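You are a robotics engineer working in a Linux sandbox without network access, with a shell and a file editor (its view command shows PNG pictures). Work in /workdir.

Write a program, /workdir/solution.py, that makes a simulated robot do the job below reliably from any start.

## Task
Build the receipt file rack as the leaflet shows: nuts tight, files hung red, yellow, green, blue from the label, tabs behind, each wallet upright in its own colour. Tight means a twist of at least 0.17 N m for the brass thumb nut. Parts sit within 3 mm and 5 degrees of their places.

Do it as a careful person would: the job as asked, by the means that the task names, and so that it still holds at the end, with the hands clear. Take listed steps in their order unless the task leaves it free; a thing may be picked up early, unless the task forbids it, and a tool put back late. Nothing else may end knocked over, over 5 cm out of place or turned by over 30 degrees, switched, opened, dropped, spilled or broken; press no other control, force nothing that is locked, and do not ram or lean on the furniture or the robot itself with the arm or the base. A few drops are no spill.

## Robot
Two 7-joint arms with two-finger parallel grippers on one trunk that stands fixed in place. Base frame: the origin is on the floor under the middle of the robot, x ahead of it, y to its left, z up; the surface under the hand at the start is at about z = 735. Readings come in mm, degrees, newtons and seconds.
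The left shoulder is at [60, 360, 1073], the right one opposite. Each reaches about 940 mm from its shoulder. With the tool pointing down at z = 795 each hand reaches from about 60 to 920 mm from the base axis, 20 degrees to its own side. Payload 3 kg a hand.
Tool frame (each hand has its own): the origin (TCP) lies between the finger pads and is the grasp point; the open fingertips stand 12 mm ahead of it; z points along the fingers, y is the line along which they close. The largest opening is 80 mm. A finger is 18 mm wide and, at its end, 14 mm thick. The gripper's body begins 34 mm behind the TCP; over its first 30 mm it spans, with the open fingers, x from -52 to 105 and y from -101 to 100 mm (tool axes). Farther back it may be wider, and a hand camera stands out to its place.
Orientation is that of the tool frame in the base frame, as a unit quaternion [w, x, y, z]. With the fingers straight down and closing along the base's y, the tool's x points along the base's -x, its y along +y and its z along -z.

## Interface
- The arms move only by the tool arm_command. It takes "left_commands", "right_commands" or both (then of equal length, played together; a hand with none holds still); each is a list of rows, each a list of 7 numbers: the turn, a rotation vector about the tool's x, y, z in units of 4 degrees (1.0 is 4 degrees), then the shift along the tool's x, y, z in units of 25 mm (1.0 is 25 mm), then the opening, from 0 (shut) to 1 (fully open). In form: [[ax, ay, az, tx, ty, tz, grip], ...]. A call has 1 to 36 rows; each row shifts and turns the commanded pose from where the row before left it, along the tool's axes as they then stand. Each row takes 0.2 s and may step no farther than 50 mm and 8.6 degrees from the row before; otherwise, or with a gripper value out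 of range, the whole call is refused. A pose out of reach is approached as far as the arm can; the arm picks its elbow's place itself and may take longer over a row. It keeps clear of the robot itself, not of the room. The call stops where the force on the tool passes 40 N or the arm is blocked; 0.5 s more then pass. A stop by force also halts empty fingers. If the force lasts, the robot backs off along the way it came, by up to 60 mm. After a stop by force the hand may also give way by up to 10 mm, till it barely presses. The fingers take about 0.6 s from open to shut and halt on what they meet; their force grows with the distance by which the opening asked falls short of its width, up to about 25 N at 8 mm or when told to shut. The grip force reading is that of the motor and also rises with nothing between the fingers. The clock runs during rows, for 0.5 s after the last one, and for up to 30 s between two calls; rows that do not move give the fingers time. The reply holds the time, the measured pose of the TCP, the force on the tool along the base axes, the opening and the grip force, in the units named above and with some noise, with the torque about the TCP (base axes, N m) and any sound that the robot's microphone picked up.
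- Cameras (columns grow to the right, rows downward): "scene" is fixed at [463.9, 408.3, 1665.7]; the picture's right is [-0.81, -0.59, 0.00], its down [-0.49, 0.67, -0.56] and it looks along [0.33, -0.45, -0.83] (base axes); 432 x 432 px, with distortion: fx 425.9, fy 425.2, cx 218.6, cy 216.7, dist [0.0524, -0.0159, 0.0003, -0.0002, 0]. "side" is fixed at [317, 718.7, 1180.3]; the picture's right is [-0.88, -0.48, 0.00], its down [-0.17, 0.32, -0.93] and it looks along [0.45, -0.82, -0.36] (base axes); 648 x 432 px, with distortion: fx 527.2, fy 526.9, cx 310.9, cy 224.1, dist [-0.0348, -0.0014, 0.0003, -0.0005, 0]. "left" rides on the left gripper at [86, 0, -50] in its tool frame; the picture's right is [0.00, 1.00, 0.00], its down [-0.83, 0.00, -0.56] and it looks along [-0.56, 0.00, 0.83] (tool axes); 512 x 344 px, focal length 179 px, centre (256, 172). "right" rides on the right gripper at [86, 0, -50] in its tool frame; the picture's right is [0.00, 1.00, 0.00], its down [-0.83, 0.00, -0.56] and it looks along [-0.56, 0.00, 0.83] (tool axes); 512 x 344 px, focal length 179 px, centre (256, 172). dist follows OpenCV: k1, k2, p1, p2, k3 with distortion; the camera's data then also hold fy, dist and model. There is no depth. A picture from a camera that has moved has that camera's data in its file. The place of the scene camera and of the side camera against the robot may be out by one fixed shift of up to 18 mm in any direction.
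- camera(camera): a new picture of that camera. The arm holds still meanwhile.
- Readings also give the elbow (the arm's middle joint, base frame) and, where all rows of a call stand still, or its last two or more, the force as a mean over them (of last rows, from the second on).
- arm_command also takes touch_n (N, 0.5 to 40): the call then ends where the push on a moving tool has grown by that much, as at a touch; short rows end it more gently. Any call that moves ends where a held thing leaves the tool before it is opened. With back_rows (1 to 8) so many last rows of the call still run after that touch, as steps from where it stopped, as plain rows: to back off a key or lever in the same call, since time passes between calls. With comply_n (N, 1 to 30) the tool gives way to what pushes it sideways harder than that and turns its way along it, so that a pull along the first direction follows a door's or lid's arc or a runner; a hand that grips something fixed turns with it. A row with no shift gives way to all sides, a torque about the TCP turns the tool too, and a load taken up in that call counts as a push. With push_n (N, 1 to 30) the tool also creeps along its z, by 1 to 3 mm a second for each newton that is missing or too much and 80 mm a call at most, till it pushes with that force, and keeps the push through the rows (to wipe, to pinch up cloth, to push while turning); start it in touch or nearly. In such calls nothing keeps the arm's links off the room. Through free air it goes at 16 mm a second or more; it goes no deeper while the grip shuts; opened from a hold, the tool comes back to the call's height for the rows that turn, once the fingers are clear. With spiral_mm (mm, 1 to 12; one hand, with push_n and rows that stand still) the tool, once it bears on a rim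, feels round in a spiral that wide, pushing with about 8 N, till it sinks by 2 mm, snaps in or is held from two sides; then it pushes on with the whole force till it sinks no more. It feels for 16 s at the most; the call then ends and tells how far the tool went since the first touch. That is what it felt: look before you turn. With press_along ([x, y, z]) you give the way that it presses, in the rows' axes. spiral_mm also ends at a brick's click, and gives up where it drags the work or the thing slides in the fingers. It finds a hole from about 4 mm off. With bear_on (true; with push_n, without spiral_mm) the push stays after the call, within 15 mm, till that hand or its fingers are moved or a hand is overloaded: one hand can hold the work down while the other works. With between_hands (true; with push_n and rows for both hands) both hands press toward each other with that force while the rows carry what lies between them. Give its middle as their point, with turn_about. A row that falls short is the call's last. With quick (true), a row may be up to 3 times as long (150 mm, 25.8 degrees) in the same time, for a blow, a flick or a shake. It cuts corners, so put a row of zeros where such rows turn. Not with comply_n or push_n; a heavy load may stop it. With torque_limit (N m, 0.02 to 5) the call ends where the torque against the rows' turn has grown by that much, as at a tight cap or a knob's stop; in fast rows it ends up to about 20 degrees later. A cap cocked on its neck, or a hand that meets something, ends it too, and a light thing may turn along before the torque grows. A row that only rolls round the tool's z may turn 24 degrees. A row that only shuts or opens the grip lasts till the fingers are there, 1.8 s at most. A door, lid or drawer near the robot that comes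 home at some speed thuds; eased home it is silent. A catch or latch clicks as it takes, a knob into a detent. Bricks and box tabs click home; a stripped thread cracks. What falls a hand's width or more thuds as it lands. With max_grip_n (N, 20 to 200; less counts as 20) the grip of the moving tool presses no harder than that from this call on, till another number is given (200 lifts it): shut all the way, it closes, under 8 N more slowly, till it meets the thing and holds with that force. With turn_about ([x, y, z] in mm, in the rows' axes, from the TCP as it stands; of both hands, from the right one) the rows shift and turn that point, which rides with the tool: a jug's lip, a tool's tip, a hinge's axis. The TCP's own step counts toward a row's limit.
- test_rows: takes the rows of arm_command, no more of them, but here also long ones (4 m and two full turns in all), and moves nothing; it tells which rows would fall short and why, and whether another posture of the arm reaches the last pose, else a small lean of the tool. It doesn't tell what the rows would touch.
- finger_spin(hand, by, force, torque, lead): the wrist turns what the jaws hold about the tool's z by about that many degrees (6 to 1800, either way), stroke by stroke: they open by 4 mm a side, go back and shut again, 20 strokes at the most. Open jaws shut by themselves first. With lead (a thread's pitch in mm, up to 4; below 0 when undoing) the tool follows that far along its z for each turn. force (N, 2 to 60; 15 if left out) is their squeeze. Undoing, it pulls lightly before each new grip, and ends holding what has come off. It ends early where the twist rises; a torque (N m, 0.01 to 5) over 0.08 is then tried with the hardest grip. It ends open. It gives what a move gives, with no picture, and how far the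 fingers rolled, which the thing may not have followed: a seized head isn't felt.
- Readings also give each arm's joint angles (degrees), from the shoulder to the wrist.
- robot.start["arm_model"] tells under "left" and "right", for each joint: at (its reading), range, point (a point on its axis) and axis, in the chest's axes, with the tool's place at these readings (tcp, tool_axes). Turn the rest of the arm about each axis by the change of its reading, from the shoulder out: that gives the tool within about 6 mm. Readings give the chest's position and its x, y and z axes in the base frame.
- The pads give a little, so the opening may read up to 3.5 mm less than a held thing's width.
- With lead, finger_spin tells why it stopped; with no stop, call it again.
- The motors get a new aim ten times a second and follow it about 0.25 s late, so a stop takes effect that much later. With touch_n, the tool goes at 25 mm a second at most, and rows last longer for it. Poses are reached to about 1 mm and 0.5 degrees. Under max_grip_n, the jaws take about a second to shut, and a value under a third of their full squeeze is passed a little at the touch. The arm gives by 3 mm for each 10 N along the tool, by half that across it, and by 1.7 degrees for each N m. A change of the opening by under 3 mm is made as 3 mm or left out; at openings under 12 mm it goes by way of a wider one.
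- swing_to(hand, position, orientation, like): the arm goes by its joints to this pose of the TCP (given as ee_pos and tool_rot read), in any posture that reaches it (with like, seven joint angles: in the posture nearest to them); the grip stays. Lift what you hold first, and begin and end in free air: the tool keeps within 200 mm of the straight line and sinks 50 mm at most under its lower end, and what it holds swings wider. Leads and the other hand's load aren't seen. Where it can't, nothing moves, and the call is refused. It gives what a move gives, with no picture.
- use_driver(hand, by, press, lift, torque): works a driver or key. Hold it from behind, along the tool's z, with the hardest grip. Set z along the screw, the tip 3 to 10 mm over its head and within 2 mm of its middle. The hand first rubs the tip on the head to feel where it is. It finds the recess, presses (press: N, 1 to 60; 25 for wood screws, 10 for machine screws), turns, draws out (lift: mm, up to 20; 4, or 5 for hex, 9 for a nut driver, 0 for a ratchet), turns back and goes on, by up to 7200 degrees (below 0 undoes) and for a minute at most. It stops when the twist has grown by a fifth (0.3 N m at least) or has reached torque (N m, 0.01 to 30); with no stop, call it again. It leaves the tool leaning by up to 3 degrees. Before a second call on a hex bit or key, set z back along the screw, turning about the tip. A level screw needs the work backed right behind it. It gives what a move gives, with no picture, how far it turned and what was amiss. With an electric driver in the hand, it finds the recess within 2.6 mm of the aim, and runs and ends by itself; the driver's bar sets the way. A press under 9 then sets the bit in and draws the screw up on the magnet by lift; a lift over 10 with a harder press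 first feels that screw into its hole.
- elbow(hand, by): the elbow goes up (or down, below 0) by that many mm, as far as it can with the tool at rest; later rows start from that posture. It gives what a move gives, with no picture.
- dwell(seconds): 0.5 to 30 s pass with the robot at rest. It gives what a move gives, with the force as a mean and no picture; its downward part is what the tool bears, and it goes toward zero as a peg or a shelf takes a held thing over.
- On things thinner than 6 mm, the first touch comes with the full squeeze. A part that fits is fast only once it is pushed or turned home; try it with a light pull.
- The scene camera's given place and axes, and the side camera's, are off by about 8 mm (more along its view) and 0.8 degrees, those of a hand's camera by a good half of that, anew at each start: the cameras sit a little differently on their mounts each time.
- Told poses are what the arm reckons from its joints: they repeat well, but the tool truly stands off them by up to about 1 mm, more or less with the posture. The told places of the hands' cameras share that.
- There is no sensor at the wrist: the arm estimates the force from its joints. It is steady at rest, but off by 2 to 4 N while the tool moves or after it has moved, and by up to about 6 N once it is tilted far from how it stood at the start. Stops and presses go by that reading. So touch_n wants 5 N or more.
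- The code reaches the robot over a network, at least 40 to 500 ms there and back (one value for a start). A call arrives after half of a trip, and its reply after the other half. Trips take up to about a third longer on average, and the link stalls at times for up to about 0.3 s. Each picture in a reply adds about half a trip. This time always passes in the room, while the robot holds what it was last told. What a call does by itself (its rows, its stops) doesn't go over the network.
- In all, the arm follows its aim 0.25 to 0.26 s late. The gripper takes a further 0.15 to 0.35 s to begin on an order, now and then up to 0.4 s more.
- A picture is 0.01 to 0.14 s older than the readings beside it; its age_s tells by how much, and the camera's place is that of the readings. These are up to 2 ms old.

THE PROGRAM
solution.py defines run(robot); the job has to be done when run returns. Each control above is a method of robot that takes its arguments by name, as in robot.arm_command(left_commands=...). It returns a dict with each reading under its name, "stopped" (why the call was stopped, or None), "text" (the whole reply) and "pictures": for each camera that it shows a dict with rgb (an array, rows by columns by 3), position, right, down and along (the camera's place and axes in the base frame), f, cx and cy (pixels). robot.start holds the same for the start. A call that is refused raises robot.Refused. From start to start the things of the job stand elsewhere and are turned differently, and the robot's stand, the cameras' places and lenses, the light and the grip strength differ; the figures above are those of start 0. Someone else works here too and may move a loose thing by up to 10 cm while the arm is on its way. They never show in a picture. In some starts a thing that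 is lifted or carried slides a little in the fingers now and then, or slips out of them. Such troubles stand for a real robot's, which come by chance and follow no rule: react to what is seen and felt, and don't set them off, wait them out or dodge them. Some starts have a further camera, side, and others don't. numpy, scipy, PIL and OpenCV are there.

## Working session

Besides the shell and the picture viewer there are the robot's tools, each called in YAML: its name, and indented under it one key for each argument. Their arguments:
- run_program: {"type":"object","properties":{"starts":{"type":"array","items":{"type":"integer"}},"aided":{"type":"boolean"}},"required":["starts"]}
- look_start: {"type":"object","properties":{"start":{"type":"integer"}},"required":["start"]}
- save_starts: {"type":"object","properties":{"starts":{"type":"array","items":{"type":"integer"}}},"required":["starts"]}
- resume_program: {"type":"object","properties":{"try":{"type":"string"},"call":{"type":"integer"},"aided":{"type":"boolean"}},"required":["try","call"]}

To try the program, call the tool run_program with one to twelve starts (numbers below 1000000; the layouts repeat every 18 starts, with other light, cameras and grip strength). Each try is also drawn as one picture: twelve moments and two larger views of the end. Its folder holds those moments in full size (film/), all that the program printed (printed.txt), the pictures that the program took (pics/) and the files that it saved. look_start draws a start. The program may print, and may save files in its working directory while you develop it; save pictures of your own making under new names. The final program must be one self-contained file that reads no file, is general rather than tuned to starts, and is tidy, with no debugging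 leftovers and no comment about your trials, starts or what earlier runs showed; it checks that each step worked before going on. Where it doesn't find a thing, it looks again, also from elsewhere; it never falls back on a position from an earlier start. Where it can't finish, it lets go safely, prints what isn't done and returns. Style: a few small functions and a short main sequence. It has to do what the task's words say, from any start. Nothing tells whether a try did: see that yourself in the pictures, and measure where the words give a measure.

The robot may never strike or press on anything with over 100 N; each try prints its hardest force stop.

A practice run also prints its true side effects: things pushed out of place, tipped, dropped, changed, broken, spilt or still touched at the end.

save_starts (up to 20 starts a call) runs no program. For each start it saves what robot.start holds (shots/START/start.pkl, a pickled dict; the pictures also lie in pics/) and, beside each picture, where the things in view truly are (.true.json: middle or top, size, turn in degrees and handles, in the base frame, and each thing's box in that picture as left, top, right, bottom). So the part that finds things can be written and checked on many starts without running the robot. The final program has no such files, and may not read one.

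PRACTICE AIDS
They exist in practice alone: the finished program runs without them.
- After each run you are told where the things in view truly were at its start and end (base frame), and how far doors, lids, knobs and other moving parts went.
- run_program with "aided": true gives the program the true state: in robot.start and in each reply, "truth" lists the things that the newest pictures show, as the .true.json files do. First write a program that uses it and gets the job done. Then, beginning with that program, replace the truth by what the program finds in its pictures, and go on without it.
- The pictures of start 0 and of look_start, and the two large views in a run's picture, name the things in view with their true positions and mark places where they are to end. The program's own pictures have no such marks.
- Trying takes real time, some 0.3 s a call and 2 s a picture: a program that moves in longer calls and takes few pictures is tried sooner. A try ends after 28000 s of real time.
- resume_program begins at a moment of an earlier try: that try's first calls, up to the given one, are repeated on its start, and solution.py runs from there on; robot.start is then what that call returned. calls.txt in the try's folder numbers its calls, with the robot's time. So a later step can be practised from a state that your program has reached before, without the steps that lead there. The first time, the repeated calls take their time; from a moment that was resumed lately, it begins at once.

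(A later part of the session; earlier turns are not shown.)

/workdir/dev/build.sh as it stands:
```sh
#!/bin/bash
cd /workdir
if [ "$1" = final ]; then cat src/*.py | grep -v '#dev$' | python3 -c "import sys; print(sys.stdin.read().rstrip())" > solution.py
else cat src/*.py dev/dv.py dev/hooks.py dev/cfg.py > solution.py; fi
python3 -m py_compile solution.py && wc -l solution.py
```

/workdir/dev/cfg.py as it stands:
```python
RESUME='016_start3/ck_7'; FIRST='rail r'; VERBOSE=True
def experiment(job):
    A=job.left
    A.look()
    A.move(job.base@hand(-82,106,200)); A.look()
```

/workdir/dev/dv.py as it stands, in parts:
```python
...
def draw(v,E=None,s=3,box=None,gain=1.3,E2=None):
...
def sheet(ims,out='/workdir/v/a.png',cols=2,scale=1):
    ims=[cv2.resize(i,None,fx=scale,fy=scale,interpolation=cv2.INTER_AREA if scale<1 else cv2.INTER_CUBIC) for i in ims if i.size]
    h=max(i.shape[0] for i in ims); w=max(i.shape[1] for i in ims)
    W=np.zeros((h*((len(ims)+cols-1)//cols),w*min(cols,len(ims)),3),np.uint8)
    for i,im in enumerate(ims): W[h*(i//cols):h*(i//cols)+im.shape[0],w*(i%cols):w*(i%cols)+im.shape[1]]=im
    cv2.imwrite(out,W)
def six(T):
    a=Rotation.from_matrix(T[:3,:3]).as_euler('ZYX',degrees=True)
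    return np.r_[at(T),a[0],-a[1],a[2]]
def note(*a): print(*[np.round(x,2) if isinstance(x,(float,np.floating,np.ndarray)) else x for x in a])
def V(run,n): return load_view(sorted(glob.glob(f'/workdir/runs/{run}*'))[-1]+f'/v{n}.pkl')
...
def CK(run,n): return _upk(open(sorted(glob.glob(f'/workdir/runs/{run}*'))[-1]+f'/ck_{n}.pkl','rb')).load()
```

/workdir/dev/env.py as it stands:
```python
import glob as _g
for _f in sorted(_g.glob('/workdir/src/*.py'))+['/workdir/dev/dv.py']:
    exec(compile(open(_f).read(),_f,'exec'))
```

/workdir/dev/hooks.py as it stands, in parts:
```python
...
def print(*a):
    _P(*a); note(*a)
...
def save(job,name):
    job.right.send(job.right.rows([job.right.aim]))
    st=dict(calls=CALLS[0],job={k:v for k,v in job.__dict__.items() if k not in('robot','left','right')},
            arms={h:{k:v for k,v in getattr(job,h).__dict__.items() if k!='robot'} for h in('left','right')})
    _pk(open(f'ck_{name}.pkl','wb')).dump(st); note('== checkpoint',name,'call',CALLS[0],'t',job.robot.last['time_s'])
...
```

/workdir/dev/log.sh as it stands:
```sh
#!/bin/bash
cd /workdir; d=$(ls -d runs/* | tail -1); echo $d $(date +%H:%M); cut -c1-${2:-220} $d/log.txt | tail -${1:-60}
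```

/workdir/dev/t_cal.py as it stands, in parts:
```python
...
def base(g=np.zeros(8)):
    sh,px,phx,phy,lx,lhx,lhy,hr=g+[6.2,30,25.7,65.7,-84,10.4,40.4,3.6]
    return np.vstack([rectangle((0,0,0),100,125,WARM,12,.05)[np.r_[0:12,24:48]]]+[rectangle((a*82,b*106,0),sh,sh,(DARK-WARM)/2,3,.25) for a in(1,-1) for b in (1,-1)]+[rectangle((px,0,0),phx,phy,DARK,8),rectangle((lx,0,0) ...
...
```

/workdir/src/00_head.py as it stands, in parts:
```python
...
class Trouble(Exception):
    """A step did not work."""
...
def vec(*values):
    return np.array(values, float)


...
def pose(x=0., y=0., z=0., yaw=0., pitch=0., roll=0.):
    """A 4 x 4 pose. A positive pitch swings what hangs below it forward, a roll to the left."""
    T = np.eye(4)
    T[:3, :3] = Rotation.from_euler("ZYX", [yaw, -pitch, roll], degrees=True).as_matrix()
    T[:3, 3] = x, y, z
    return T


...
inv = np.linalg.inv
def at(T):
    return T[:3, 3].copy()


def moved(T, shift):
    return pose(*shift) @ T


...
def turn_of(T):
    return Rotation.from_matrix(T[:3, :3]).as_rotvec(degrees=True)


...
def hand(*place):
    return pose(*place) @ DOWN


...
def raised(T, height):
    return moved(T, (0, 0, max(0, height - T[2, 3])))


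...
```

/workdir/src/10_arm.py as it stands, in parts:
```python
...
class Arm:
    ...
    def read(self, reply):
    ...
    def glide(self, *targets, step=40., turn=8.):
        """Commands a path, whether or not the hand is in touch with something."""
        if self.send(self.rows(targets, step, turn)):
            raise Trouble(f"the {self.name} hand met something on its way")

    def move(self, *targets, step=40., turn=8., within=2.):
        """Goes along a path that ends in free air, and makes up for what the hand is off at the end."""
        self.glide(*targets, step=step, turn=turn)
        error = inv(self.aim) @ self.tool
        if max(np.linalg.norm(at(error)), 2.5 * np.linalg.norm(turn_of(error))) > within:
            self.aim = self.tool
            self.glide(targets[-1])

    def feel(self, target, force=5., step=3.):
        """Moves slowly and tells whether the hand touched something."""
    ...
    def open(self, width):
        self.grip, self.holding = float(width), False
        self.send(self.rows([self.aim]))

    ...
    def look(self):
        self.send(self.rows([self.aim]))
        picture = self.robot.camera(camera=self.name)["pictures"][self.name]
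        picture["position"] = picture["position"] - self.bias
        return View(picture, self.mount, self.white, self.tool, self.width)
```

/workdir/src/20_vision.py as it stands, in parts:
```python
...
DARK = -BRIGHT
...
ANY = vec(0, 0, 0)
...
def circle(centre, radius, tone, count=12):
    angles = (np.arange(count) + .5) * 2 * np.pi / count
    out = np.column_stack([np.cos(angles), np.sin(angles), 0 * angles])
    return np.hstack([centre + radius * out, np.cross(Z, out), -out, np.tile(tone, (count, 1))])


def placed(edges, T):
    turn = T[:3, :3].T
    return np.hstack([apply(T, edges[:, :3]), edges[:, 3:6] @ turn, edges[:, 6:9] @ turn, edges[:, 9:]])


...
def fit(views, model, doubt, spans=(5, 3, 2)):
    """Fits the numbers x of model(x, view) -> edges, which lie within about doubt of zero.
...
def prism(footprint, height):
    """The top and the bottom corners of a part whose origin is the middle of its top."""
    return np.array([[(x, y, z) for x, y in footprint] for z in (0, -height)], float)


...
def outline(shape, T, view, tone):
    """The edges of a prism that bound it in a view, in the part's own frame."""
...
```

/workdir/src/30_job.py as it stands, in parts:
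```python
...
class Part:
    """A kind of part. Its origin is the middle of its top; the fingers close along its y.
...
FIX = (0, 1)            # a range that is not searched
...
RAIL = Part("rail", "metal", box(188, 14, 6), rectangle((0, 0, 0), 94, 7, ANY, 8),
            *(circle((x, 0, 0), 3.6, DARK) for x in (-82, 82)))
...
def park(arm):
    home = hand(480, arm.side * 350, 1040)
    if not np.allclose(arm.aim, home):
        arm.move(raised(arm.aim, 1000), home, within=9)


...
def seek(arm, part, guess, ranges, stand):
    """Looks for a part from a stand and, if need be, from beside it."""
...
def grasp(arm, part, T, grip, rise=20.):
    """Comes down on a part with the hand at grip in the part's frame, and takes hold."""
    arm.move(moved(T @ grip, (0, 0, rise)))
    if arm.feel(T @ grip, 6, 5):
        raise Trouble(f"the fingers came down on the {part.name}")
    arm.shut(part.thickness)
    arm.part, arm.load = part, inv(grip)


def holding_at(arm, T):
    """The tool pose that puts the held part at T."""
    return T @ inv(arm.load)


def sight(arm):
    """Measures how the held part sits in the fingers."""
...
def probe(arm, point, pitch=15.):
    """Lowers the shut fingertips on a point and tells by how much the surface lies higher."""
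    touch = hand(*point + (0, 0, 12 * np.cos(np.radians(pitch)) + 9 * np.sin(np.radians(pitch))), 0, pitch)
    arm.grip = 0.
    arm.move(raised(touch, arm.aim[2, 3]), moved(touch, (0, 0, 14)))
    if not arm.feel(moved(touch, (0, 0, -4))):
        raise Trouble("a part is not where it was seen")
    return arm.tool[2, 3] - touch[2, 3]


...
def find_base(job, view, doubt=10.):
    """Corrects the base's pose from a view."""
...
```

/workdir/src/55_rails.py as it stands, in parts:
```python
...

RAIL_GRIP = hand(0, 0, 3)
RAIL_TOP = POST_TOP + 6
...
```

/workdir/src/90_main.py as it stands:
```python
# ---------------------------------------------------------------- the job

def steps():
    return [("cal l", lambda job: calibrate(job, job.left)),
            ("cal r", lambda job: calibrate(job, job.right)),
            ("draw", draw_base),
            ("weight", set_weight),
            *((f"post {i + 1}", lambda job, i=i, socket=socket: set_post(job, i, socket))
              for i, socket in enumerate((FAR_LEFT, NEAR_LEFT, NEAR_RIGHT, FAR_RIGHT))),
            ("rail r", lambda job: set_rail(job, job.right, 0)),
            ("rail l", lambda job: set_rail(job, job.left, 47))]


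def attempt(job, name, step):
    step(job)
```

```bash
cd /workdir; dev/log.sh 90 170
```

```text
runs/018_start3 21:31
[193]   r 16  at [610.95  12.14 971.39] err [ 0.28 -1.03 -8.61] [0.  0.  0.1] f [-1.1  3.2  1.7] w 29.5 
[194]   r 3  at [610.95  12.54 859.69] err [ 0.28 -0.63 -8.31] [-0.1  0.1 -0.1] f [-0.8  1.6  0. ] w 29.5 
[195]   r 1  at [610.85  12.34 859.39] err [ 0.18 -0.83 -8.61] [-0.1  0.1 -0.1] f [-0.5  1.5 -0.4] w 29.5 
[196] locate rail 196 [610.67  13.07 758.    90.11] 0.97 1.0
[197]   r 3  at [611.05  11.74 772.59] err [ 0.38 -1.33 -8.41] [-0.1  0.1 -0.1] f [-0.6  1.5  0.6] w 29.5 
[198]   r 1  at [609.95  13.64 780.99] err [-0.72  0.57 -0.01] [-0.1  0.1 -0.1] f [ 0.4  0.2 -0.2] w 29.5 
[199]   r 4 touch_n=6 at [610.15  13.84 760.59] err [-0.52  0.77 -0.41] [-0.1  0.1 -0.1] f [0.5 1.1 0.9] w 29.5 
[200]   r 1  at [610.05  13.74 760.59] err [-0.62  0.67 -0.41] [-0.1  0.1 -0.1] f [0.5 1.  0.9] w 13.0 
[201]   r 2  at [609.65  13.34 772.39] err [-1.02  0.27 -0.61] [-0.1  0.1 -0.1] f [ 0.9  1.2 -1.1] w 13.0 
[202]   r 7  at [609.95  13.34 862.89] err [  -0.72    0.27 -100.11] [-0.1  0.1 -0.1] f [-0.7  1.1  0.5] w 0.0 row 4 (right hand): the held thing left the tool; the comma
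[202] line 815, in attempt
    step(job)
    ~~~~^^^^^
  File "solution.py", line 810, in <lambda>
    ("rail r", lambda job: set_rail(job, job.right, 0)),
                           ~~~~~~~~^^^^^^^^^^^^^^^^^^^
  File "solution.py", line 797, in set_rail
    take_rail(job, job.use(arm), back)
    ~~~~~~~~~^^^^^^^^^^^^^^^^^^^^^^^^^
  File "solution.py", line 764, in take_rail
    return arm.glide(moved(arm.aim, (0, 0, 190)), step=30)
           ~~~~~~~~~^^^^^^^^^^^^^^^^^^^^^^^^^^^^^^^^^^^^^^
  File "solution.py", line 154, in glide
    if self.send(self.rows(targets, step, turn)):
       ~~~~~~~~~^^^^^^^^^^^^^^^^^^^^^^^^^^^^^^^^
  File "solution.py", line 876, in _logged
    try: return _send(self,rows,**o)
                ~~~~~^^^^^^^^^^^^^^^
  File "solution.py", line 145, in send
    raise Dropped("the part slipped out of the fingers")
<run_path>.Dropped: the part slipped out of the fingers

[202] FAILED Dropped('the part slipped out of the fingers')
[203]   r 1  at [610.15  13.44 862.99] err [0.2 0.1 0.1] [-0.  0. -0.] f [-1.   1.1  0.6] w 0.0 
[203] == checkpoint end call 203 t 292.7
```

```bash
cd /workdir; tail -4 runs/018_start3/calls.txt; cat runs/018_start3/printed.txt | tail -3; python3 - <<'E'
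import json,glob
f=glob.glob('/workdir/shots/*/')
print(sorted(f)[:30])
E
grep -h "left the tool" runs/*/log.txt runs/*/printed.txt | cut -c1-200 | head
```

```text
200 289.2 s arm_command
201 290.3 s arm_command
202 291.7 s arm_command
203 292.7 s arm_command
FAILED Dropped('the part slipped out of the fingers')
['/workdir/shots/0/', '/workdir/shots/1/', '/workdir/shots/10/', '/workdir/shots/11/', '/workdir/shots/12/', '/workdir/shots/13/', '/workdir/shots/14/', '/workdir/shots/15/', '/workdir/shots/16/', '/workdir/shots/17/', '/workdir/shots/2/', '/workdir/shots/3/', '/workdir/shots/4/', '/workdir/shots/5/', '/workdir/shots/6/', '/workdir/shots/7/', '/workdir/shots/8/', '/workdir/shots/9/']
[201]   r 8  at [593.25  12.64 910.29] err [  2.76  -0.6  -55.71] [0.2 0.  0. ] f [-0.2  1.8 -0.2] w 0.0 row 7 (right hand): the held thing left the tool; the comman
[202]   r 7  at [609.95  13.34 862.89] err [  -0.72    0.27 -100.11] [-0.1  0.1 -0.1] f [-0.7  1.1  0.5] w 0.0 row 4 (right hand): the held thing left the tool; the comman
```

```bash
cd /workdir; python3 - <<'E'
p='/workdir/src/90_main.py'
s=open(p).read()
s=s[:s.index('def attempt')]+'''def attempt(job, name, step):
    for _ in range(3):
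        try:
            return step(job)
        except Dropped as trouble:
            print(f"{name}: {trouble}")
    raise Trouble("too many drops")

'''
open(p,'w').write(s)
E
sed -i 's/; VERBOSE=True//' dev/cfg.py; dev/build.sh dev
```

```text
924 solution.py
```

resume_program:
  try: "016_start3"
  call: 192
  aided: true

```text
start 3: the program ran to its end; ended at 366 s after 58 calls; force stops 0; side effects: none; picture: runs/019_start3/film.png
truly, at the start (base frame, mm): granite weight middle [672.0, -371.0, 759.0], turned -108.0 degrees; square post middle [720.0, -168.0, 826.0], turned -90.0 degrees; square post middle [775.0, -168.0, 826.0], turned -90.0 degrees; square post middle [830.0, -168.0, 826.0], turned -90.0 degrees; square post middle [885.0, -168.0, 826.0], turned -90.0 degrees; file rail middle [610.0, 14.0, 755.0], turned -90.0 degrees; file rail middle [657.0, 14.0, 755.0], turned -90.0 degrees; red receipt file middle [795.0, 287.0, 817.0], turned 0.0 degrees; red paper wallet middle [810.0, -283.0, 812.0], turned 0.0 degrees; yellow receipt file middle [795.0, 419.0, 817.0], turned 0.0 degrees; yellow paper wallet middle [810.0, -387.0, 812.0], turned 0.0 degrees; green receipt file middle [795.0, 221.0, 817.0], turned 0.0 degrees; green paper wallet middle [810.0, -231.0, 812.0], turned 0.0 degrees; blue receipt file middle [795.0, 353.0, 817.0], turned 0.0 degrees; blue paper wallet middle [810.0, -335.0, 812.0], turned 0.0 degrees; brass thumb nut middle [630.0, 379.0, 751.0], turned -90.0 degrees
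truly, at the end (base frame, mm): granite weight middle [802.0, 13.0, 765.0], turned -90.0 degrees; square post middle [854.0, 119.0, 832.0], turned -90.0 degrees; square post middle [690.0, 119.0, 832.0], turned -90.0 degrees; square post middle [690.0, -93.0, 832.0], turned -90.0 degrees; square post middle [854.0, -93.0, 832.0], turned -90.0 degrees; file rail middle [773.0, -93.0, 905.0], turned 180.0 degrees; file rail middle [771.0, 118.0, 905.0], turned 0.0 degrees; red receipt file middle [795.0, 287.0, 817.0], turned 0.0 degrees; red paper wallet middle [810.0, -283.0, 812.0], turned 0.0 degrees; yellow receipt file middle [795.0, 419.0, 817.0], turned 0.0 degrees; yellow paper wallet middle [810.0, -387.0, 812.0], turned 0.0 degrees; green receipt file middle [795.0, 221.0, 817.0], turned 0.0 degrees; green paper wallet middle [810.0, -231.0, 812.0], turned 0.0 degrees; blue receipt file middle [795.0, 353.0, 817.0], turned 0.0 degrees; blue paper wallet middle [810.0, -335.0, 812.0], turned 0.0 degrees; brass thumb nut middle [630.0, 379.0, 751.0], turned -90.0 degrees
```

```bash
cd /workdir; dev/log.sh 90 200
```

```text
runs/019_start3 21:33
[196] locate rail 196 [610.67  13.07 758.    90.11] 0.97 1.0
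[199]   r 4 touch_n=6 at [610.15  13.84 760.59] err [-0.52  0.77 -0.41] [-0.1  0.1 -0.1] f [0.5 1.1 0.9] w 29.5 
[205] sight rail 205 [-0.91  0.22  0.47  0.04 -0.27 -0.17] 0 0.81
[205] base 205 [772.39  12.39 765.9   -0.07] 1.0
[208]   r 8 touch_n=5 at [773.35 -94.26 910.59] err [ 0.19 -0.43 -0.86] [-0.3  0.2  0.1] f [-1.   1.6  0.5] w 13.0 
[209]   r 4 push_n=10 at [774.35 -93.96 910.49] err [ 1.19 -0.13 -0.96] [-0.2  0.   0.1] f [-1.6  1.1  8.4] w 13.0 
[209] rail rest 0.04
[212] == checkpoint 8 call 212 t 307.1
[217] locate rail 217 [657.6   13.98 758.   -89.88] 1.0 1.0
[220]   l 6 touch_n=5.0 at [658.8   13.7  772.97] err [ 1.2  -0.28  4.29] [-0.   0.   0.2] f [2.5 1.3 0.6] w 0.0 row 6 (left hand): TOUCH; the commanded pose now lies on the
[221]   l 4 push_n=6 at [658.9   13.6  772.87] err [ 1.3  -0.38 -0.1 ] [-0.2 -0.2  0.3] f [4.  0.5 5.2] w 0.0 
[222]   l 8 push_n=6 at [641.9   13.7  772.87] err [ 1.51 -0.28  0.  ] [-0.2 -0.2  0.3] f [3.1 0.9 7.1] w 0.0 
[227] locate rail 227 [641.18  13.94 758.   -87.1 ] 1.0 1.0
[230]   l 4 touch_n=6 at [640.9   13.6  760.67] err [-0.28 -0.34 -0.33] [ 0.3 -0.2  0.1] f [ 1.7 -0.7  0.2] w 30.0 
[236] sight rail 236 [ 0.44 -0.46  1.87 -0.01 -0.05  0.05] 0 0.85
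[236] base 236 [772.7   12.16 765.9    0.11] 1.0
[239]   l 8 touch_n=5 at [771.1  118.   910.07] err [-0.95 -0.61  0.04] [0.2 0.  0.1] f [-0.3 -0.5  0.7] w 13.0 
[240]   l 4 push_n=10 at [771.6  117.6  909.57] err [-0.45 -1.01 -0.46] [ 0.1  0.  -0. ] f [ 0.4 -0.4  7.7] w 13.0 
[240] rail rest 0.54
[243] == checkpoint 9 call 243 t 359.9
[250] == checkpoint end call 250 t 365.9
```

```bash
cd /workdir; cat > dev/cfg.py <<'E'
RESUME='016_start3/ck_7'; FIRST='-'
def experiment(job):
    A=job.right; A.grip=30.
    T=job.kit@pose(-190,0,-8,90)
    A.move(raised(A.aim,980),raised(T@RAIL_GRIP,980),within=9)
    for k in range(10):
        A.grip=30.
        T=seek(A,RAIL,T,[(30,3),(21,3),FIX,(12,3),FIX],T@hand(0,0,110))
        G=hand(0,0,-.5 if k%2==0 else 3)
        grasp(A,RAIL,T,G); low=A.aim
        note('grasp',k,job.robot.last['time_s'],A.width,job.robot.last['right_grasp_force'])
        try:
            for j in range(2):
                A.glide(moved(low,(0,0,12)),step=6)
                A.glide(moved(low,(0,0,130)),step=30); sight(A)
            A.glide(moved(low,(0,0,12))); A.feel(moved(low,(0,0,-2))); A.open(30)
        except Dropped: note('DROP',k,j,job.robot.last['time_s'],at(A.tool))
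E
dev/build.sh dev
```

```text
936 solution.py
```

resume_program:
  try: "016_start3"
  call: 192
  aided: true

```text
start 3: the program ran to its end; ended at 517 s after 173 calls; force stops 0; side effects: none; picture: runs/020_start3/film.png
truly, at the start (base frame, mm): granite weight middle [672.0, -371.0, 759.0], turned -108.0 degrees; square post middle [720.0, -168.0, 826.0], turned -90.0 degrees; square post middle [775.0, -168.0, 826.0], turned -90.0 degrees; square post middle [830.0, -168.0, 826.0], turned -90.0 degrees; square post middle [885.0, -168.0, 826.0], turned -90.0 degrees; file rail middle [610.0, 14.0, 755.0], turned -90.0 degrees; file rail middle [657.0, 14.0, 755.0], turned -90.0 degrees; red receipt file middle [795.0, 287.0, 817.0], turned 0.0 degrees; red paper wallet middle [810.0, -283.0, 812.0], turned 0.0 degrees; yellow receipt file middle [795.0, 419.0, 817.0], turned 0.0 degrees; yellow paper wallet middle [810.0, -387.0, 812.0], turned 0.0 degrees; green receipt file middle [795.0, 221.0, 817.0], turned 0.0 degrees; green paper wallet middle [810.0, -231.0, 812.0], turned 0.0 degrees; blue receipt file middle [795.0, 353.0, 817.0], turned 0.0 degrees; blue paper wallet middle [810.0, -335.0, 812.0], turned 0.0 degrees; brass thumb nut middle [630.0, 379.0, 751.0], turned -90.0 degrees
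truly, at the end (base frame, mm): granite weight middle [802.0, 13.0, 765.0], turned -90.0 degrees; square post middle [854.0, 119.0, 832.0], turned -90.0 degrees; square post middle [690.0, 119.0, 832.0], turned -90.0 degrees; square post middle [690.0, -93.0, 832.0], turned -90.0 degrees; square post middle [854.0, -93.0, 832.0], turned -90.0 degrees; file rail middle [609.0, 14.0, 755.0], turned -90.0 degrees; file rail middle [657.0, 14.0, 755.0], turned -90.0 degrees; red receipt file middle [795.0, 287.0, 817.0], turned 0.0 degrees; red paper wallet middle [810.0, -283.0, 812.0], turned 0.0 degrees; yellow receipt file middle [795.0, 419.0, 817.0], turned 0.0 degrees; yellow paper wallet middle [810.0, -387.0, 812.0], turned 0.0 degrees; green receipt file middle [795.0, 221.0, 817.0], turned 0.0 degrees; green paper wallet middle [810.0, -231.0, 812.0], turned 0.0 degrees; blue receipt file middle [795.0, 353.0, 817.0], turned 0.0 degrees; blue paper wallet middle [810.0, -335.0, 812.0], turned 0.0 degrees; brass thumb nut middle [630.0, 379.0, 751.0], turned -90.0 degrees
```

```bash
cd /workdir; dev/log.sh 200 150 | grep -v touch_n
```

```text
runs/020_start3 21:38
[196] locate rail 196 [610.67  13.07 758.    90.11] 0.97 1.0
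[200] grasp 0 289.2 13.0 42.7
[204] sight rail 204 [-1.34 -0.33 -0.25  0.04  0.79  0.02] 0 0.75
[208] sight rail 208 [ 0.1  -0.11  0.08  0.    0.01 -0.  ] 0 0.79
[214] locate rail 214 [609.87  12.06 758.    90.04] 1.0 1.0
[217] grasp 1 312.3 13.0 42.7
[221] sight rail 221 [-0.79 -0.6   0.55  0.02  0.35 -0.01] 0 0.77
[225] sight rail 225 [ 0.19  0.51 -0.29 -0.13 -0.02 -0.02] 0 0.77
[231] locate rail 231 [609.65  12.52 758.    90.05] 1.0 1.0
[234] grasp 2 335.9 13.0 43.0
[238] sight rail 238 [-1.24 -0.51 -0.26  0.12  0.74  0.19] 0 0.81
[242] sight rail 242 [-1.25  0.03 -0.1   0.08 -0.35  0.17] 0 0.84
[248] locate rail 248 [609.71  11.35 758.    90.02] 1.0 0.98
[251] grasp 3 359.2 13.0 43.1
[255] sight rail 255 [-0.47 -0.62  0.59  0.12 -0.04 -0.01] 0 0.79
[259] sight rail 259 [-0.51  0.07 -1.02 -0.23  0.71  0.  ] 0 0.83
[265] locate rail 265 [609.87  11.74 758.    90.07] 1.0 0.98
[268] grasp 4 382.4 13.0 43.0
[272] sight rail 272 [-1.11 -0.55 -0.22  0.03  0.75  0.24] 0 0.77
[276] sight rail 276 [-0.01  0.09  0.08  0.09  0.02  0.21] 0 0.79
[282] locate rail 282 [609.47  11.89 758.    90.05] 1.0 1.0
[285] grasp 5 405.7 13.0 43.1
[289] sight rail 289 [ 0.24 -0.51  1.09  0.04 -0.37  0.09] 0 0.81
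[293] sight rail 293 [-0.53 -0.18 -1.42  0.08  1.14  0.17] 0 0.87
[299] locate rail 299 [609.71  12.81 758.    90.09] 1.0 1.0
[302] grasp 6 429.5 13.0 42.9
[306] sight rail 306 [-1.04 -0.55  0.12  0.1   0.73  0.27] 0 0.85
[310] sight rail 310 [ 0.1   0.11  0.12  0.06 -0.03  0.18] 0 0.83
[316] locate rail 316 [609.6   12.58 758.    90.04] 1.0 1.0
[319] grasp 7 453.1 13.0 42.8
[323] sight rail 323 [-0.4  -0.38 -0.97  0.1   0.89  0.16] 0 0.89
[327] sight rail 327 [ 0.1  -0.08  0.09 -0.01  0.01 -0.06] 0 0.87
[333] locate rail 333 [609.27  12.81 758.    90.07] 1.0 1.0
[336] grasp 8 476.5 13.0 43.2
[340] sight rail 340 [-0.6  -0.5  -0.14  0.18  0.8   0.18] 0 0.79
[344] sight rail 344 [-0.22 -0.02 -0.22  0.01  0.03  0.15] 0 0.77
[350] locate rail 350 [609.48  13.52 758.    90.03] 1.0 1.0
[353] grasp 9 499.7 13.0 43.2
[357] sight rail 357 [-1.26 -0.34 -0.08  0.04  0.69  0.1 ] 0 0.81
[361] sight rail 361 [ 0.01 -0.21  0.12 -0.01 -0.02  0.16] 0 0.79
[365] == checkpoint end call 365 t 517.0
```

```bash
cd /workdir; sed -i 's/RAIL_GRIP = hand(0, 0, 3)/RAIL_GRIP = hand(0, 0, 0)/' src/55_rails.py
cat > src/60_nuts.py <<'E'
# ---------------------------------------------------------------- nuts

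NUT = Part("nut", "brass", prism(circle(0, 11, ANY, 16)[:, :2], 14))


E
cat > dev/cfg.py <<'E'
RESUME='019_start3/ck_9'; FIRST='-'; VERBOSE=True
def experiment(job):
    A=job.left; A.grip=40.
    T=job.kit@pose(-170,290,-8)
    T=seek(A,NUT,T,[(40,4),(130,4),FIX,FIX,FIX],hand(590,T[1,3],940))
    T=seek(A,NUT,T,[(10,2),(10,2),FIX,FIX,FIX],T@hand(0,0,50))
    grasp(A,NUT,T,hand(0,0,0))
    A.glide(raised(A.aim,960))
    S=job.base@pose(*NEAR_LEFT+(0,0,149+14))
    A.move(holding_at(A,moved(S,(0,0,30))),holding_at(A,moved(S,(0,0,10))),within=9)
    v=sight(A); find_base(job,v,2)
    S=job.base@pose(*NEAR_LEFT+(0,0,149+14))
    A.move(holding_at(A,moved(S,(0,0,3))),within=1); A.look()
    A.feel(holding_at(A,moved(S,(0,0,-6))),5,2); A.look()
    save(job,'on')
    for k in range(4):
        r=job.robot.finger_spin(hand='left',by=720,lead=1.0,torque=.25)
        A.read(r); A.aim=A.tool; A.grip=A.width; A.holding=False
        note(at(A.tool),A.force,A.torque,r['stopped'],[l for l in r['text'].split('\n') if not l.startswith(('left_','right_','chest'))]); A.look()
        if r['stopped']: break
E
dev/build.sh dev
```

```text
944 solution.py
```

resume_program:
  try: "019_start3"
  call: 243
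  aided: true

```text
start 3: the program ran to its end; ended at 408 s after 25 calls; force stops 0; side effects: fr post1 is still touched; picture: runs/021_start3/film.png
truly, at the start (base frame, mm): granite weight middle [672.0, -371.0, 759.0], turned -108.0 degrees; square post middle [720.0, -168.0, 826.0], turned -90.0 degrees; square post middle [775.0, -168.0, 826.0], turned -90.0 degrees; square post middle [830.0, -168.0, 826.0], turned -90.0 degrees; square post middle [885.0, -168.0, 826.0], turned -90.0 degrees; file rail middle [610.0, 14.0, 755.0], turned -90.0 degrees; file rail middle [657.0, 14.0, 755.0], turned -90.0 degrees; red receipt file middle [795.0, 287.0, 817.0], turned 0.0 degrees; red paper wallet middle [810.0, -283.0, 812.0], turned 0.0 degrees; yellow receipt file middle [795.0, 419.0, 817.0], turned 0.0 degrees; yellow paper wallet middle [810.0, -387.0, 812.0], turned 0.0 degrees; green receipt file middle [795.0, 221.0, 817.0], turned 0.0 degrees; green paper wallet middle [810.0, -231.0, 812.0], turned 0.0 degrees; blue receipt file middle [795.0, 353.0, 817.0], turned 0.0 degrees; blue paper wallet middle [810.0, -335.0, 812.0], turned 0.0 degrees; brass thumb nut middle [630.0, 379.0, 751.0], turned -90.0 degrees
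truly, at the end (base frame, mm): granite weight middle [802.0, 13.0, 765.0], turned -90.0 degrees; square post middle [852.0, 119.0, 832.0], turned -90.0 degrees; square post middle [687.0, 117.0, 833.0], turned -90.0 degrees; square post middle [690.0, -93.0, 832.0], turned -90.0 degrees; square post middle [854.0, -93.0, 832.0], turned -90.0 degrees; file rail middle [773.0, -93.0, 905.0], turned 180.0 degrees; file rail middle [766.0, 116.0, 905.0], turned 2.0 degrees; red receipt file middle [797.0, 287.0, 817.0], turned 0.0 degrees; red paper wallet middle [810.0, -283.0, 812.0], turned 0.0 degrees; yellow receipt file middle [795.0, 419.0, 817.0], turned 0.0 degrees; yellow paper wallet middle [810.0, -387.0, 812.0], turned 0.0 degrees; green receipt file middle [795.0, 221.0, 817.0], turned 0.0 degrees; green paper wallet middle [810.0, -231.0, 812.0], turned 0.0 degrees; blue receipt file middle [795.0, 353.0, 817.0], turned 0.0 degrees; blue paper wallet middle [810.0, -335.0, 812.0], turned 0.0 degrees; brass thumb nut middle [630.0, 379.0, 751.0], turned -90.0 degrees
```

```bash
cd /workdir; dev/log.sh 200 600; ls runs/021*/v*
```

```text
runs/021_start3 21:41
[244]   l 7  at [588.6  302.5  933.57] err [-1.4  -0.7  -6.43] [ 0.  -0.2  0.1] f [ 0.9  0.3 -0.6] w 40.1 
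[245]   l 1  at [589.   302.5  933.67] err [-1.   -0.7  -6.33] [0.1 0.  0.2] f [0.2 0.7 0.1] w 40.1 
[246] locate nut 246 [631.47 320.38 758.     0.01] 0.96 0.85
[247]   l 4  at [631.   319.5  801.77] err [-0.47 -0.88 -6.23] [0.1 0.1 0.2] f [ 0.4 -1.  -0.5] w 40.1 
[248]   l 1  at [630.7  319.4  801.37] err [-0.77 -0.98 -6.63] [0.1 0.  0.2] f [ 1.3 -1.3 -1.3] w 40.1 
[249] locate nut 249 [631.02 320.84 758.    -0.1 ] 0.97 0.62
[250]   l 1  at [630.9  320.2  771.07] err [-0.12 -0.64 -6.93] [-0.1  0.  -0.4] f [ 1.1  1.  -0.5] w 40.1 
[251]   l 1  at [630.5  320.3  778.47] err [-0.52 -0.54  0.47] [-0.1  0.   0.3] f [ 1.4 -1.9 -1.8] w 40.1 
[252]   l 4 touch_n=6 at [630.8  320.6  758.87] err [-0.22 -0.24  0.87] [-0.1  0.   0.3] f [ 0.3 -0.8 -0.9] w 40.1 
[253]   l 1  at [630.7  320.5  758.87] err [-0.32 -0.34  0.87] [-0.1 -0.1  0.3] f [ 0.3 -0.7 -0.7] w 21.4 
[254]   l 6  at [630.4  320.3  961.17] err [-0.62 -0.54  1.17] [-0.1  0.   0.3] f [ 2.1 -0.2 -1.1] w 21.4 
[255]   l 7  at [691.2  118.1  940.07] err [0.71 0.1  1.17] [-0.2 -0.1  0.1] f [ 1.8 -1.  -0.9] w 21.4 
[256]   l 1  at [691.5  118.5  939.87] err [1.01 0.5  0.97] [-0.1 -0.1  0.1] f [ 1.3 -0.9 -0.7] w 21.4 
[257] sight nut 257 [ 9.94  0.15 -6.09  0.    0.27 -0.01] 0.99 0.65
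[257] base 257 [773.07  12.13 765.91   0.07] 1.0
[258]   l 1  at [681.4  118.4  938.57] err [0.37 0.54 0.53] [0.1 0.1 0.2] f [ 2.  -0.9 -0.2] w 21.4 
[259]   l 1  at [681.5  118.5  938.57] err [0.47 0.64 0.53] [0.1 0.2 0.2] f [ 1.6 -0.8 -0.6] w 21.4 
[261]   l 5 touch_n=5 at [681.9  118.3  930.27] err [0.87 0.44 1.23] [0.1 0.2 0.2] f [-0.2 -0.8  0.1] w 21.4 
[262]   l 1  at [681.9  118.3  930.27] err [0.87 0.44 1.23] [0.1 0.2 0.2] f [-0.3 -1.   0. ] w 21.4 
[264]   r 1  at [ 479.85 -349.66 1034.29] err [-0.15  0.34 -5.71] [-0.1 -0.2  0. ] f [1.2 1.8 0.9] w 30.0 
[264] == checkpoint on call 264 t 383.1
[265] [680.5  119.9  927.37] [ 2.2 -1.1 -0.6] [0.02 0.31 0.  ] the grip shut on nothing ['time_s: 405.9', 'heard: thud', 'fingers rolled: 240.0', 'strokes: 2', 'stopped: the grip shut on nothing']
[266]   l 1  at [680.5  119.9  927.37] err [0. 0. 0.] [-0.  0. -0.] f [ 1.9 -1.2 -0.5] w 0.0 
[268]   r 1  at [ 479.85 -349.76 1034.29] err [-0.15  0.24 -5.71] [-0.1 -0.2  0. ] f [1.1 1.3 0.5] w 30.0 
[268] == checkpoint end call 268 t 408.1
runs/021_start3/v246.pkl
runs/021_start3/v249.pkl
runs/021_start3/v257.pkl
runs/021_start3/v260.pkl
runs/021_start3/v263.pkl
runs/021_start3/v267.pkl
```

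```bash
cd /workdir; cat > /tmp/t.py <<'E'
exec(open('/workdir/dev/env.py').read())
ims=[]
for n in (249,257,260,263):
    v=V('021',n); T=v.tool@inv(hand(0,0,0.87)) if n>249 else pose(631,320.8,758)
    E=placed(np.vstack([circle(vec(0,0,0),11,ANY,24),circle(vec(0,0,-14),11,ANY,24),circle(vec(0,0,0),3,ANY,12)]),T)
    ims.append(draw(v,E,7,25,1.3))
sheet(ims,cols=4,scale=.7)
E
python3 /tmp/t.py
```

```text
(no output)
```

View /workdir/v/a.png

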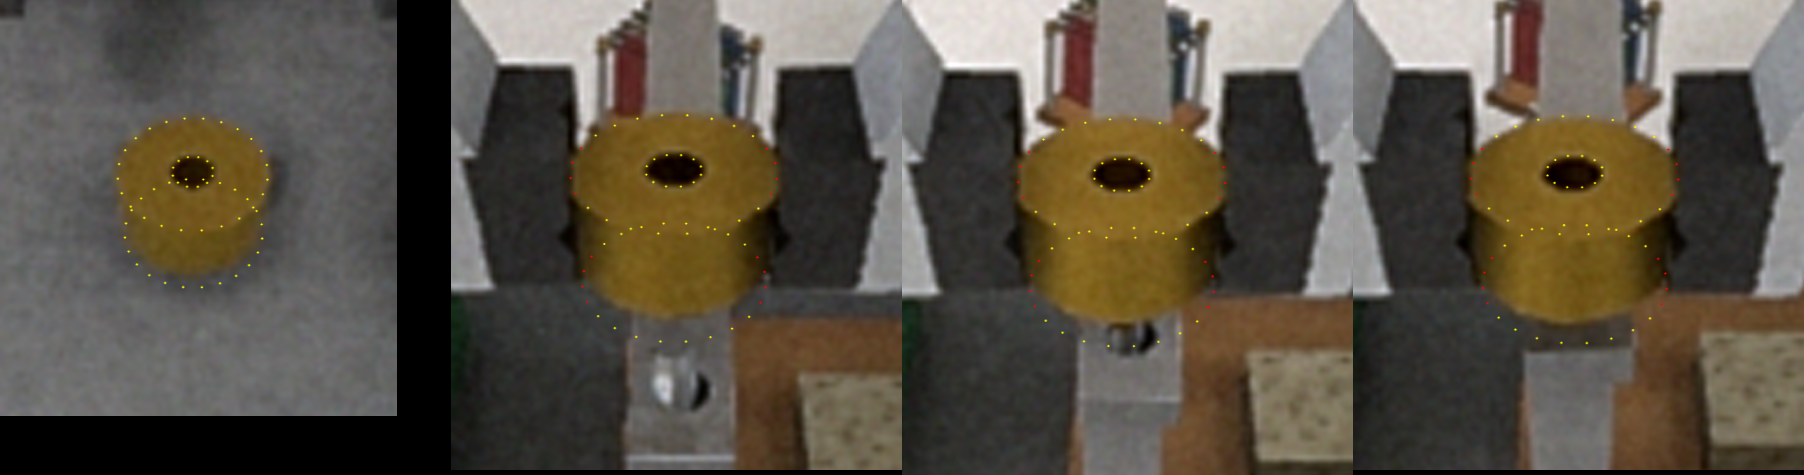

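```bash
cd /workdir; cat > /tmp/t.py <<'E'
exec(open('/workdir/dev/env.py').read())
def nut_edges(T,v,r=11,h=11,hole=2.8):
    sh=prism(circle(0,r,ANY,24)[:,:2],h)
    return np.vstack([outline(sh,T,v,ANY),circle(0,hole,DARK)])
vs=[V('021',n) for n in (246,249)]
T=pose(631,320.8,758)
x,sh=fit(vs,lambda x,v:placed(nut_edges(T,v,11+x[3],11+x[4],2.8+x[5]),T@pose(*x[:3])),(2,2,.3,1,2,1),(3,2,2,1.5)); print(x,sh)
for n in (257,260,263):
    v=V('021',n); T=v.tool@inv(hand(0,0,0.87))
    x,sh=fit([v],lambda x,v:placed(nut_edges(T,v,11+x[3],11+x[4],2.8+x[5]),T@pose(*x[:3])),(2,2,.1,1,2,1),(3,2,2,1.5)); print(x,sh)
    for h in (10,10.5,11):
        x,sh=fit([v],lambda x,v:placed(nut_edges(T,v,11,h,2.8),T@pose(*x)),(2,1,3,.3,3,1),(10,6,3,2)); print('   ',h,x,sh)
E
python3 /tmp/t.py; grep -o '{"name": "brass thumb nut"[^}]*}' shots/3/pics/*side*.true.json | head -3
```

```text
[-0.12  0.04  0.07 -0.09 -0.33  0.2 ] 0.9393939393939394
[ 0.26 -0.16  0.    0.13 -0.33  0.22] 0.7954545454545454
    10 [-2.18 -0.12  1.43 -0.    0.46  0.03] 0.7954545454545454
    10.5 [-0.52 -0.13  0.43 -0.    0.85 -0.06] 0.7954545454545454
    11 [ 1.02 -0.03 -0.44  0.    0.97 -0.11] 0.8222222222222222
[ 0.13  0.08  0.    0.1  -0.57  0.23] 0.9772727272727273
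    10 [-1.39  0.13  0.83  0.    0.58 -0.03] 0.9545454545454546
    10.5 [-0.01  0.16  0.05  0.    0.84 -0.12] 0.9545454545454546
    11 [ 1.03  0.16 -0.46  0.    0.44 -0.2 ] 0.9545454545454546
[-0.48  0.28 -0.    0.11 -0.49  0.22] 0.9772727272727273
    10 [-2.02  0.29  0.81 -0.    0.62 -0.02] 0.9545454545454546
    10.5 [-0.62  0.28  0.02 -0.    0.97 -0.01] 0.9318181818181818
    11 [ 0.43  0.25 -0.43 -0.    0.25  0.02] 0.9555555555555556
{"name": "brass thumb nut", "centre": [630.0, 379.0, 751.0], "size": [22.0, 22.0, 14.0], "yaw": -90.0, "tilt": 0, "foot_top_z": [744.0, 758.0], "box": [277, 384, 298, 404]}
```

```bash
cd /workdir; python3 - <<'E'
p='/workdir/src/10_arm.py'
s=open(p).read()
s=s.replace("""        if max(np.linalg.norm(at(error)), 2.5 * np.linalg.norm(turn_of(error))) > within:
            self.aim = self.tool
            self.glide(targets[-1])
""","""        if max(np.linalg.norm(at(error)), 2.5 * np.linalg.norm(turn_of(error))) > within:
            self.aim = self.tool
            self.glide(targets[-1])
""").replace("within=2.):","within=3.):")
open(p,'w').write(s)
import re,glob
for p in glob.glob('/workdir/src/*.py'):
    s=open(p).read(); s=s.replace(", within=9",""); open(p,'w').write(s)
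p='/workdir/src/30_job.py'
s=open(p).read()
s=s.replace("    arm.move(moved(T @ grip, (0, 0, rise)))\n","    arm.move(moved(T @ grip, (0, 0, rise)), within=1.5)\n")
s=s.replace("arm.move(raised(touch, arm.aim[2, 3]), moved(touch, (0, 0, 14)))","arm.move(raised(touch, arm.aim[2, 3]), moved(touch, (0, 0, 14)), within=1.5)")
open(p,'w').write(s)
E
cat > src/60_nuts.py <<'E'
# ---------------------------------------------------------------- nuts

NUT = Part("nut", "brass", prism(circle(0, 11, ANY, 24)[:, :2], 10.5))


E
cat > dev/cfg.py <<'E'
RESUME='019_start3/ck_9'; FIRST='-'; VERBOSE=True
def experiment(job):
    A=job.left; A.grip=40.
    T=job.kit@pose(-170,290,-8)
    T=seek(A,NUT,T,[(40,4),(130,4),FIX,FIX,FIX],hand(590,T[1,3],940))
    T=seek(A,NUT,T,[(10,2),(10,2),FIX,FIX,FIX],T@hand(0,0,50))
    grasp(A,NUT,T,hand(0,0,0))
    A.glide(raised(A.aim,960))
    S=job.base@pose(*NEAR_LEFT+(0,0,149+14))
    A.move(holding_at(A,moved(S,(0,0,30))),holding_at(A,moved(S,(0,0,10))))
    L=A.load; v=sight(A); A.load=L; find_base(job,v,2)
    S=job.base@pose(*NEAR_LEFT+(0,0,149+14))
    A.move(holding_at(A,moved(S,(0,0,3))),within=1); A.look()
    A.feel(holding_at(A,moved(S,(0,0,-6))),5,2); A.look()
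    save(job,'on')
    for k in range(4):
        r=job.robot.finger_spin(hand='left',by=720,lead=1.0,torque=.25)
        A.read(r); A.aim=A.tool; A.grip=A.width; A.holding=False
        note(at(A.tool),A.force,A.torque,r['stopped'],[l for l in r['text'].split('\n') if not l.startswith(('left_','right_','chest'))]); A.look()
        if r['stopped']: break
E
dev/build.sh dev
```

```text
944 solution.py
```

resume_program:
  try: "019_start3"
  call: 243
  aided: true

```text
start 3: the program ran to its end; ended at 591 s after 34 calls; force stops 0; side effects: none; picture: runs/022_start3/film.png
truly, at the start (base frame, mm): granite weight middle [672.0, -371.0, 759.0], turned -108.0 degrees; square post middle [720.0, -168.0, 826.0], turned -90.0 degrees; square post middle [775.0, -168.0, 826.0], turned -90.0 degrees; square post middle [830.0, -168.0, 826.0], turned -90.0 degrees; square post middle [885.0, -168.0, 826.0], turned -90.0 degrees; file rail middle [610.0, 14.0, 755.0], turned -90.0 degrees; file rail middle [657.0, 14.0, 755.0], turned -90.0 degrees; red receipt file middle [795.0, 287.0, 817.0], turned 0.0 degrees; red paper wallet middle [810.0, -283.0, 812.0], turned 0.0 degrees; yellow receipt file middle [795.0, 419.0, 817.0], turned 0.0 degrees; yellow paper wallet middle [810.0, -387.0, 812.0], turned 0.0 degrees; green receipt file middle [795.0, 221.0, 817.0], turned 0.0 degrees; green paper wallet middle [810.0, -231.0, 812.0], turned 0.0 degrees; blue receipt file middle [795.0, 353.0, 817.0], turned 0.0 degrees; blue paper wallet middle [810.0, -335.0, 812.0], turned 0.0 degrees; brass thumb nut middle [630.0, 379.0, 751.0], turned -90.0 degrees
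truly, at the end (base frame, mm): granite weight middle [802.0, 13.0, 765.0], turned -90.0 degrees; square post middle [854.0, 119.0, 832.0], turned -90.0 degrees; square post middle [690.0, 119.0, 832.0], turned -93.0 degrees; square post middle [690.0, -93.0, 832.0], turned -90.0 degrees; square post middle [854.0, -93.0, 832.0], turned -90.0 degrees; file rail middle [773.0, -93.0, 905.0], turned 180.0 degrees; file rail middle [771.0, 118.0, 905.0], turned 0.0 degrees; red receipt file middle [795.0, 287.0, 817.0], turned 0.0 degrees; red paper wallet middle [810.0, -283.0, 812.0], turned 0.0 degrees; yellow receipt file middle [795.0, 419.0, 817.0], turned 0.0 degrees; yellow paper wallet middle [810.0, -387.0, 812.0], turned 0.0 degrees; green receipt file middle [795.0, 221.0, 817.0], turned 0.0 degrees; green paper wallet middle [810.0, -231.0, 812.0], turned 0.0 degrees; blue receipt file middle [795.0, 353.0, 817.0], turned 0.0 degrees; blue paper wallet middle [810.0, -335.0, 812.0], turned 0.0 degrees; brass thumb nut middle [630.0, 379.0, 751.0], turned -90.0 degrees
```

```bash
cd /workdir; dev/log.sh 26 600; ls runs/022*/v*
```

```text
runs/022_start3 21:46
[249]   l 1  at [631.4  320.1  807.77] err [ 0.26 -0.2  -0.23] [0.1 0.  0.1] f [ 0.8 -1.4 -1.4] w 40.1 
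[250] locate nut 250 [630.72 320.55 758.     0.22] 0.95 0.96
[251]   l 1  at [631.3  320.3  778.57] err [ 0.58 -0.25  0.57] [0.1 0.  0. ] f [ 0.6 -1.7 -1.2] w 40.1 
[252]   l 4 touch_n=6 at [630.8  320.2  757.97] err [ 0.08 -0.35 -0.03] [0.1 0.  0. ] f [ 0.6 -0.3  0.4] w 40.1 
[253]   l 1  at [630.9  320.3  758.17] err [ 0.18 -0.25  0.17] [-0.3  0.2  0. ] f [ 1.7 -0.2 -0.6] w 21.4 
[254]   l 6  at [631.4  321.   959.87] err [ 0.68  0.45 -0.13] [-0.1  0.3 -0.1] f [ 0.8 -0.5 -0.8] w 21.4 
[255]   l 7  at [691.1  117.6  938.87] err [ 0.61 -0.4  -0.03] [-0.1  0.3  0. ] f [ 1.5 -0.9 -0.8] w 21.4 
[256]   l 1  at [691.   118.   938.97] err [0.51 0.   0.07] [-0.1  0.3  0. ] f [ 1.5 -0.9 -0.9] w 21.4 
[257] sight nut 257 [ 6.38  0.49 -5.77  0.   13.32  0.03] 0.94 0.62
[257] base 257 [772.96  12.34 765.91   0.2 ] 0.98
[258]   l 1  at [690.9  117.8  932.37] err [ 0.3  -0.26  0.46] [-0.1  0.3 -0.1] f [ 1.3 -0.6 -0.4] w 21.4 
[259]   l 1  at [690.8  118.   932.37] err [ 0.2  -0.06  0.46] [-0.1  0.3 -0.1] f [ 1.1 -0.5 -0.3] w 21.4 
[261]   l 5 touch_n=5 at [690.8  118.3  928.27] err [0.2  0.24 5.36] [-0.1  0.3 -0.1] f [ 1.1 -0.1  0.9] w 21.4 row 5 (left hand): TOUCH; the commanded pose now lies on the
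[262]   l 1  at [690.9  118.3  928.27] err [0.3  0.24 0.  ] [-0.1  0.3 -0.1] f [1.  0.  1.4] w 21.4 
[264]   r 1  at [ 479.95 -349.76 1034.29] err [-0.05  0.24 -5.71] [-0.1 -0.2  0. ] f [0.8 1.6 0.9] w 30.0 
[264] == checkpoint on call 264 t 383.1
[265] [690.4  118.7  926.47] [ 0.8 -1.8 -1.2] [ 0.15  0.12 -0.09] None ['time_s: 424.6', 'fingers rolled: 720.0', 'strokes: 5']
[266]   l 1  at [690.4  118.7  926.47] err [0. 0. 0.] [0. 0. 0.] f [ 0.9 -2.1 -1.1] w 34.8 
[268] [691.1  119.3  925.07] [ 1.8 -0.1 -1.8] [-0.01  0.3  -0.02] None ['time_s: 476.4', 'fingers rolled: 720.0', 'strokes: 5']
[269]   l 1  at [691.1  119.3  925.07] err [0. 0. 0.] [ 0. -0.  0.] f [ 2.  -0.4 -1.7] w 34.8 
[271] [690.6  119.2  923.87] [ 1.  -0.8 -2.3] [ 0.03  0.2  -0.07] None ['time_s: 528.8', 'fingers rolled: 720.0', 'strokes: 5']
[272]   l 1  at [690.6  119.2  923.87] err [0. 0. 0.] [ 0.  0. -0.] f [ 1.1 -0.9 -2.3] w 34.3 
[274] [689.2  117.2  924.17] [ 0.6 -0.7 -1.6] [ 0.14  0.09 -0.07] None ['time_s: 589.1', 'fingers rolled: 720.0', 'strokes: 5']
[275]   l 1  at [689.2  117.2  924.17] err [0. 0. 0.] [-0.  0.  0.] f [ 0.4 -0.6 -1.6] w 34.3 
[277]   r 1  at [ 479.95 -349.76 1034.29] err [-0.05  0.24 -5.71] [-0.1 -0.2  0. ] f [-0.6  0.3  0. ] w 30.0 
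[277] == checkpoint end call 277 t 591.3
runs/022_start3/v247.pkl
runs/022_start3/v250.pkl
runs/022_start3/v257.pkl
runs/022_start3/v260.pkl
runs/022_start3/v263.pkl
runs/022_start3/v267.pkl
runs/022_start3/v270.pkl
runs/022_start3/v273.pkl
runs/022_start3/v276.pkl
```

```bash
cd /workdir; cat > /tmp/t.py <<'E'
exec(open('/workdir/dev/env.py').read())
ims=[]
base=CK('022','on')['job']['base']
for n in (263,267,270,273,276):
    v=V('022',n); T=base@pose(*NEAR_LEFT+(0,0,163))
    best=None
    for dz in np.arange(-8,1,1.):
        T1=moved(T,(0,0,dz))
        x,sh=fit([v],lambda x,v:placed(np.vstack([outline(NUT.shape,T1,v,ANY),circle(0,3,DARK)]),T1@pose(*x)),(.01,1,1),(3,2,1.5))
        if best is None or sh>best[0]: best=(sh,T1@pose(*x))
    print(n,best[0],six(best[1]))
    E=placed(np.vstack([circle(vec(0,0,0),11,ANY,24),circle(vec(0,0,-10.5),11,ANY,24),circle(vec(0,0,0),3,ANY,12)]),best[1])
    ims.append(draw(v,E,6,25,1.3))
sheet(ims,cols=5,scale=.7)
E
python3 /tmp/t.py
```

```text
263 0.9318181818181818 [690.6  118.15 928.17   0.2   -0.     0.  ]
267 0.9393939393939394 [690.6  118.07 926.03   0.2   -0.     0.  ]
270 0.9545454545454546 [690.6  118.21 924.26   0.2   -0.     0.  ]
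273 0.9242424242424242 [690.6  118.36 922.     0.2   -0.     0.  ]
276 0.8787878787878788 [690.6  118.48 922.08   0.2   -0.     0.  ]
```

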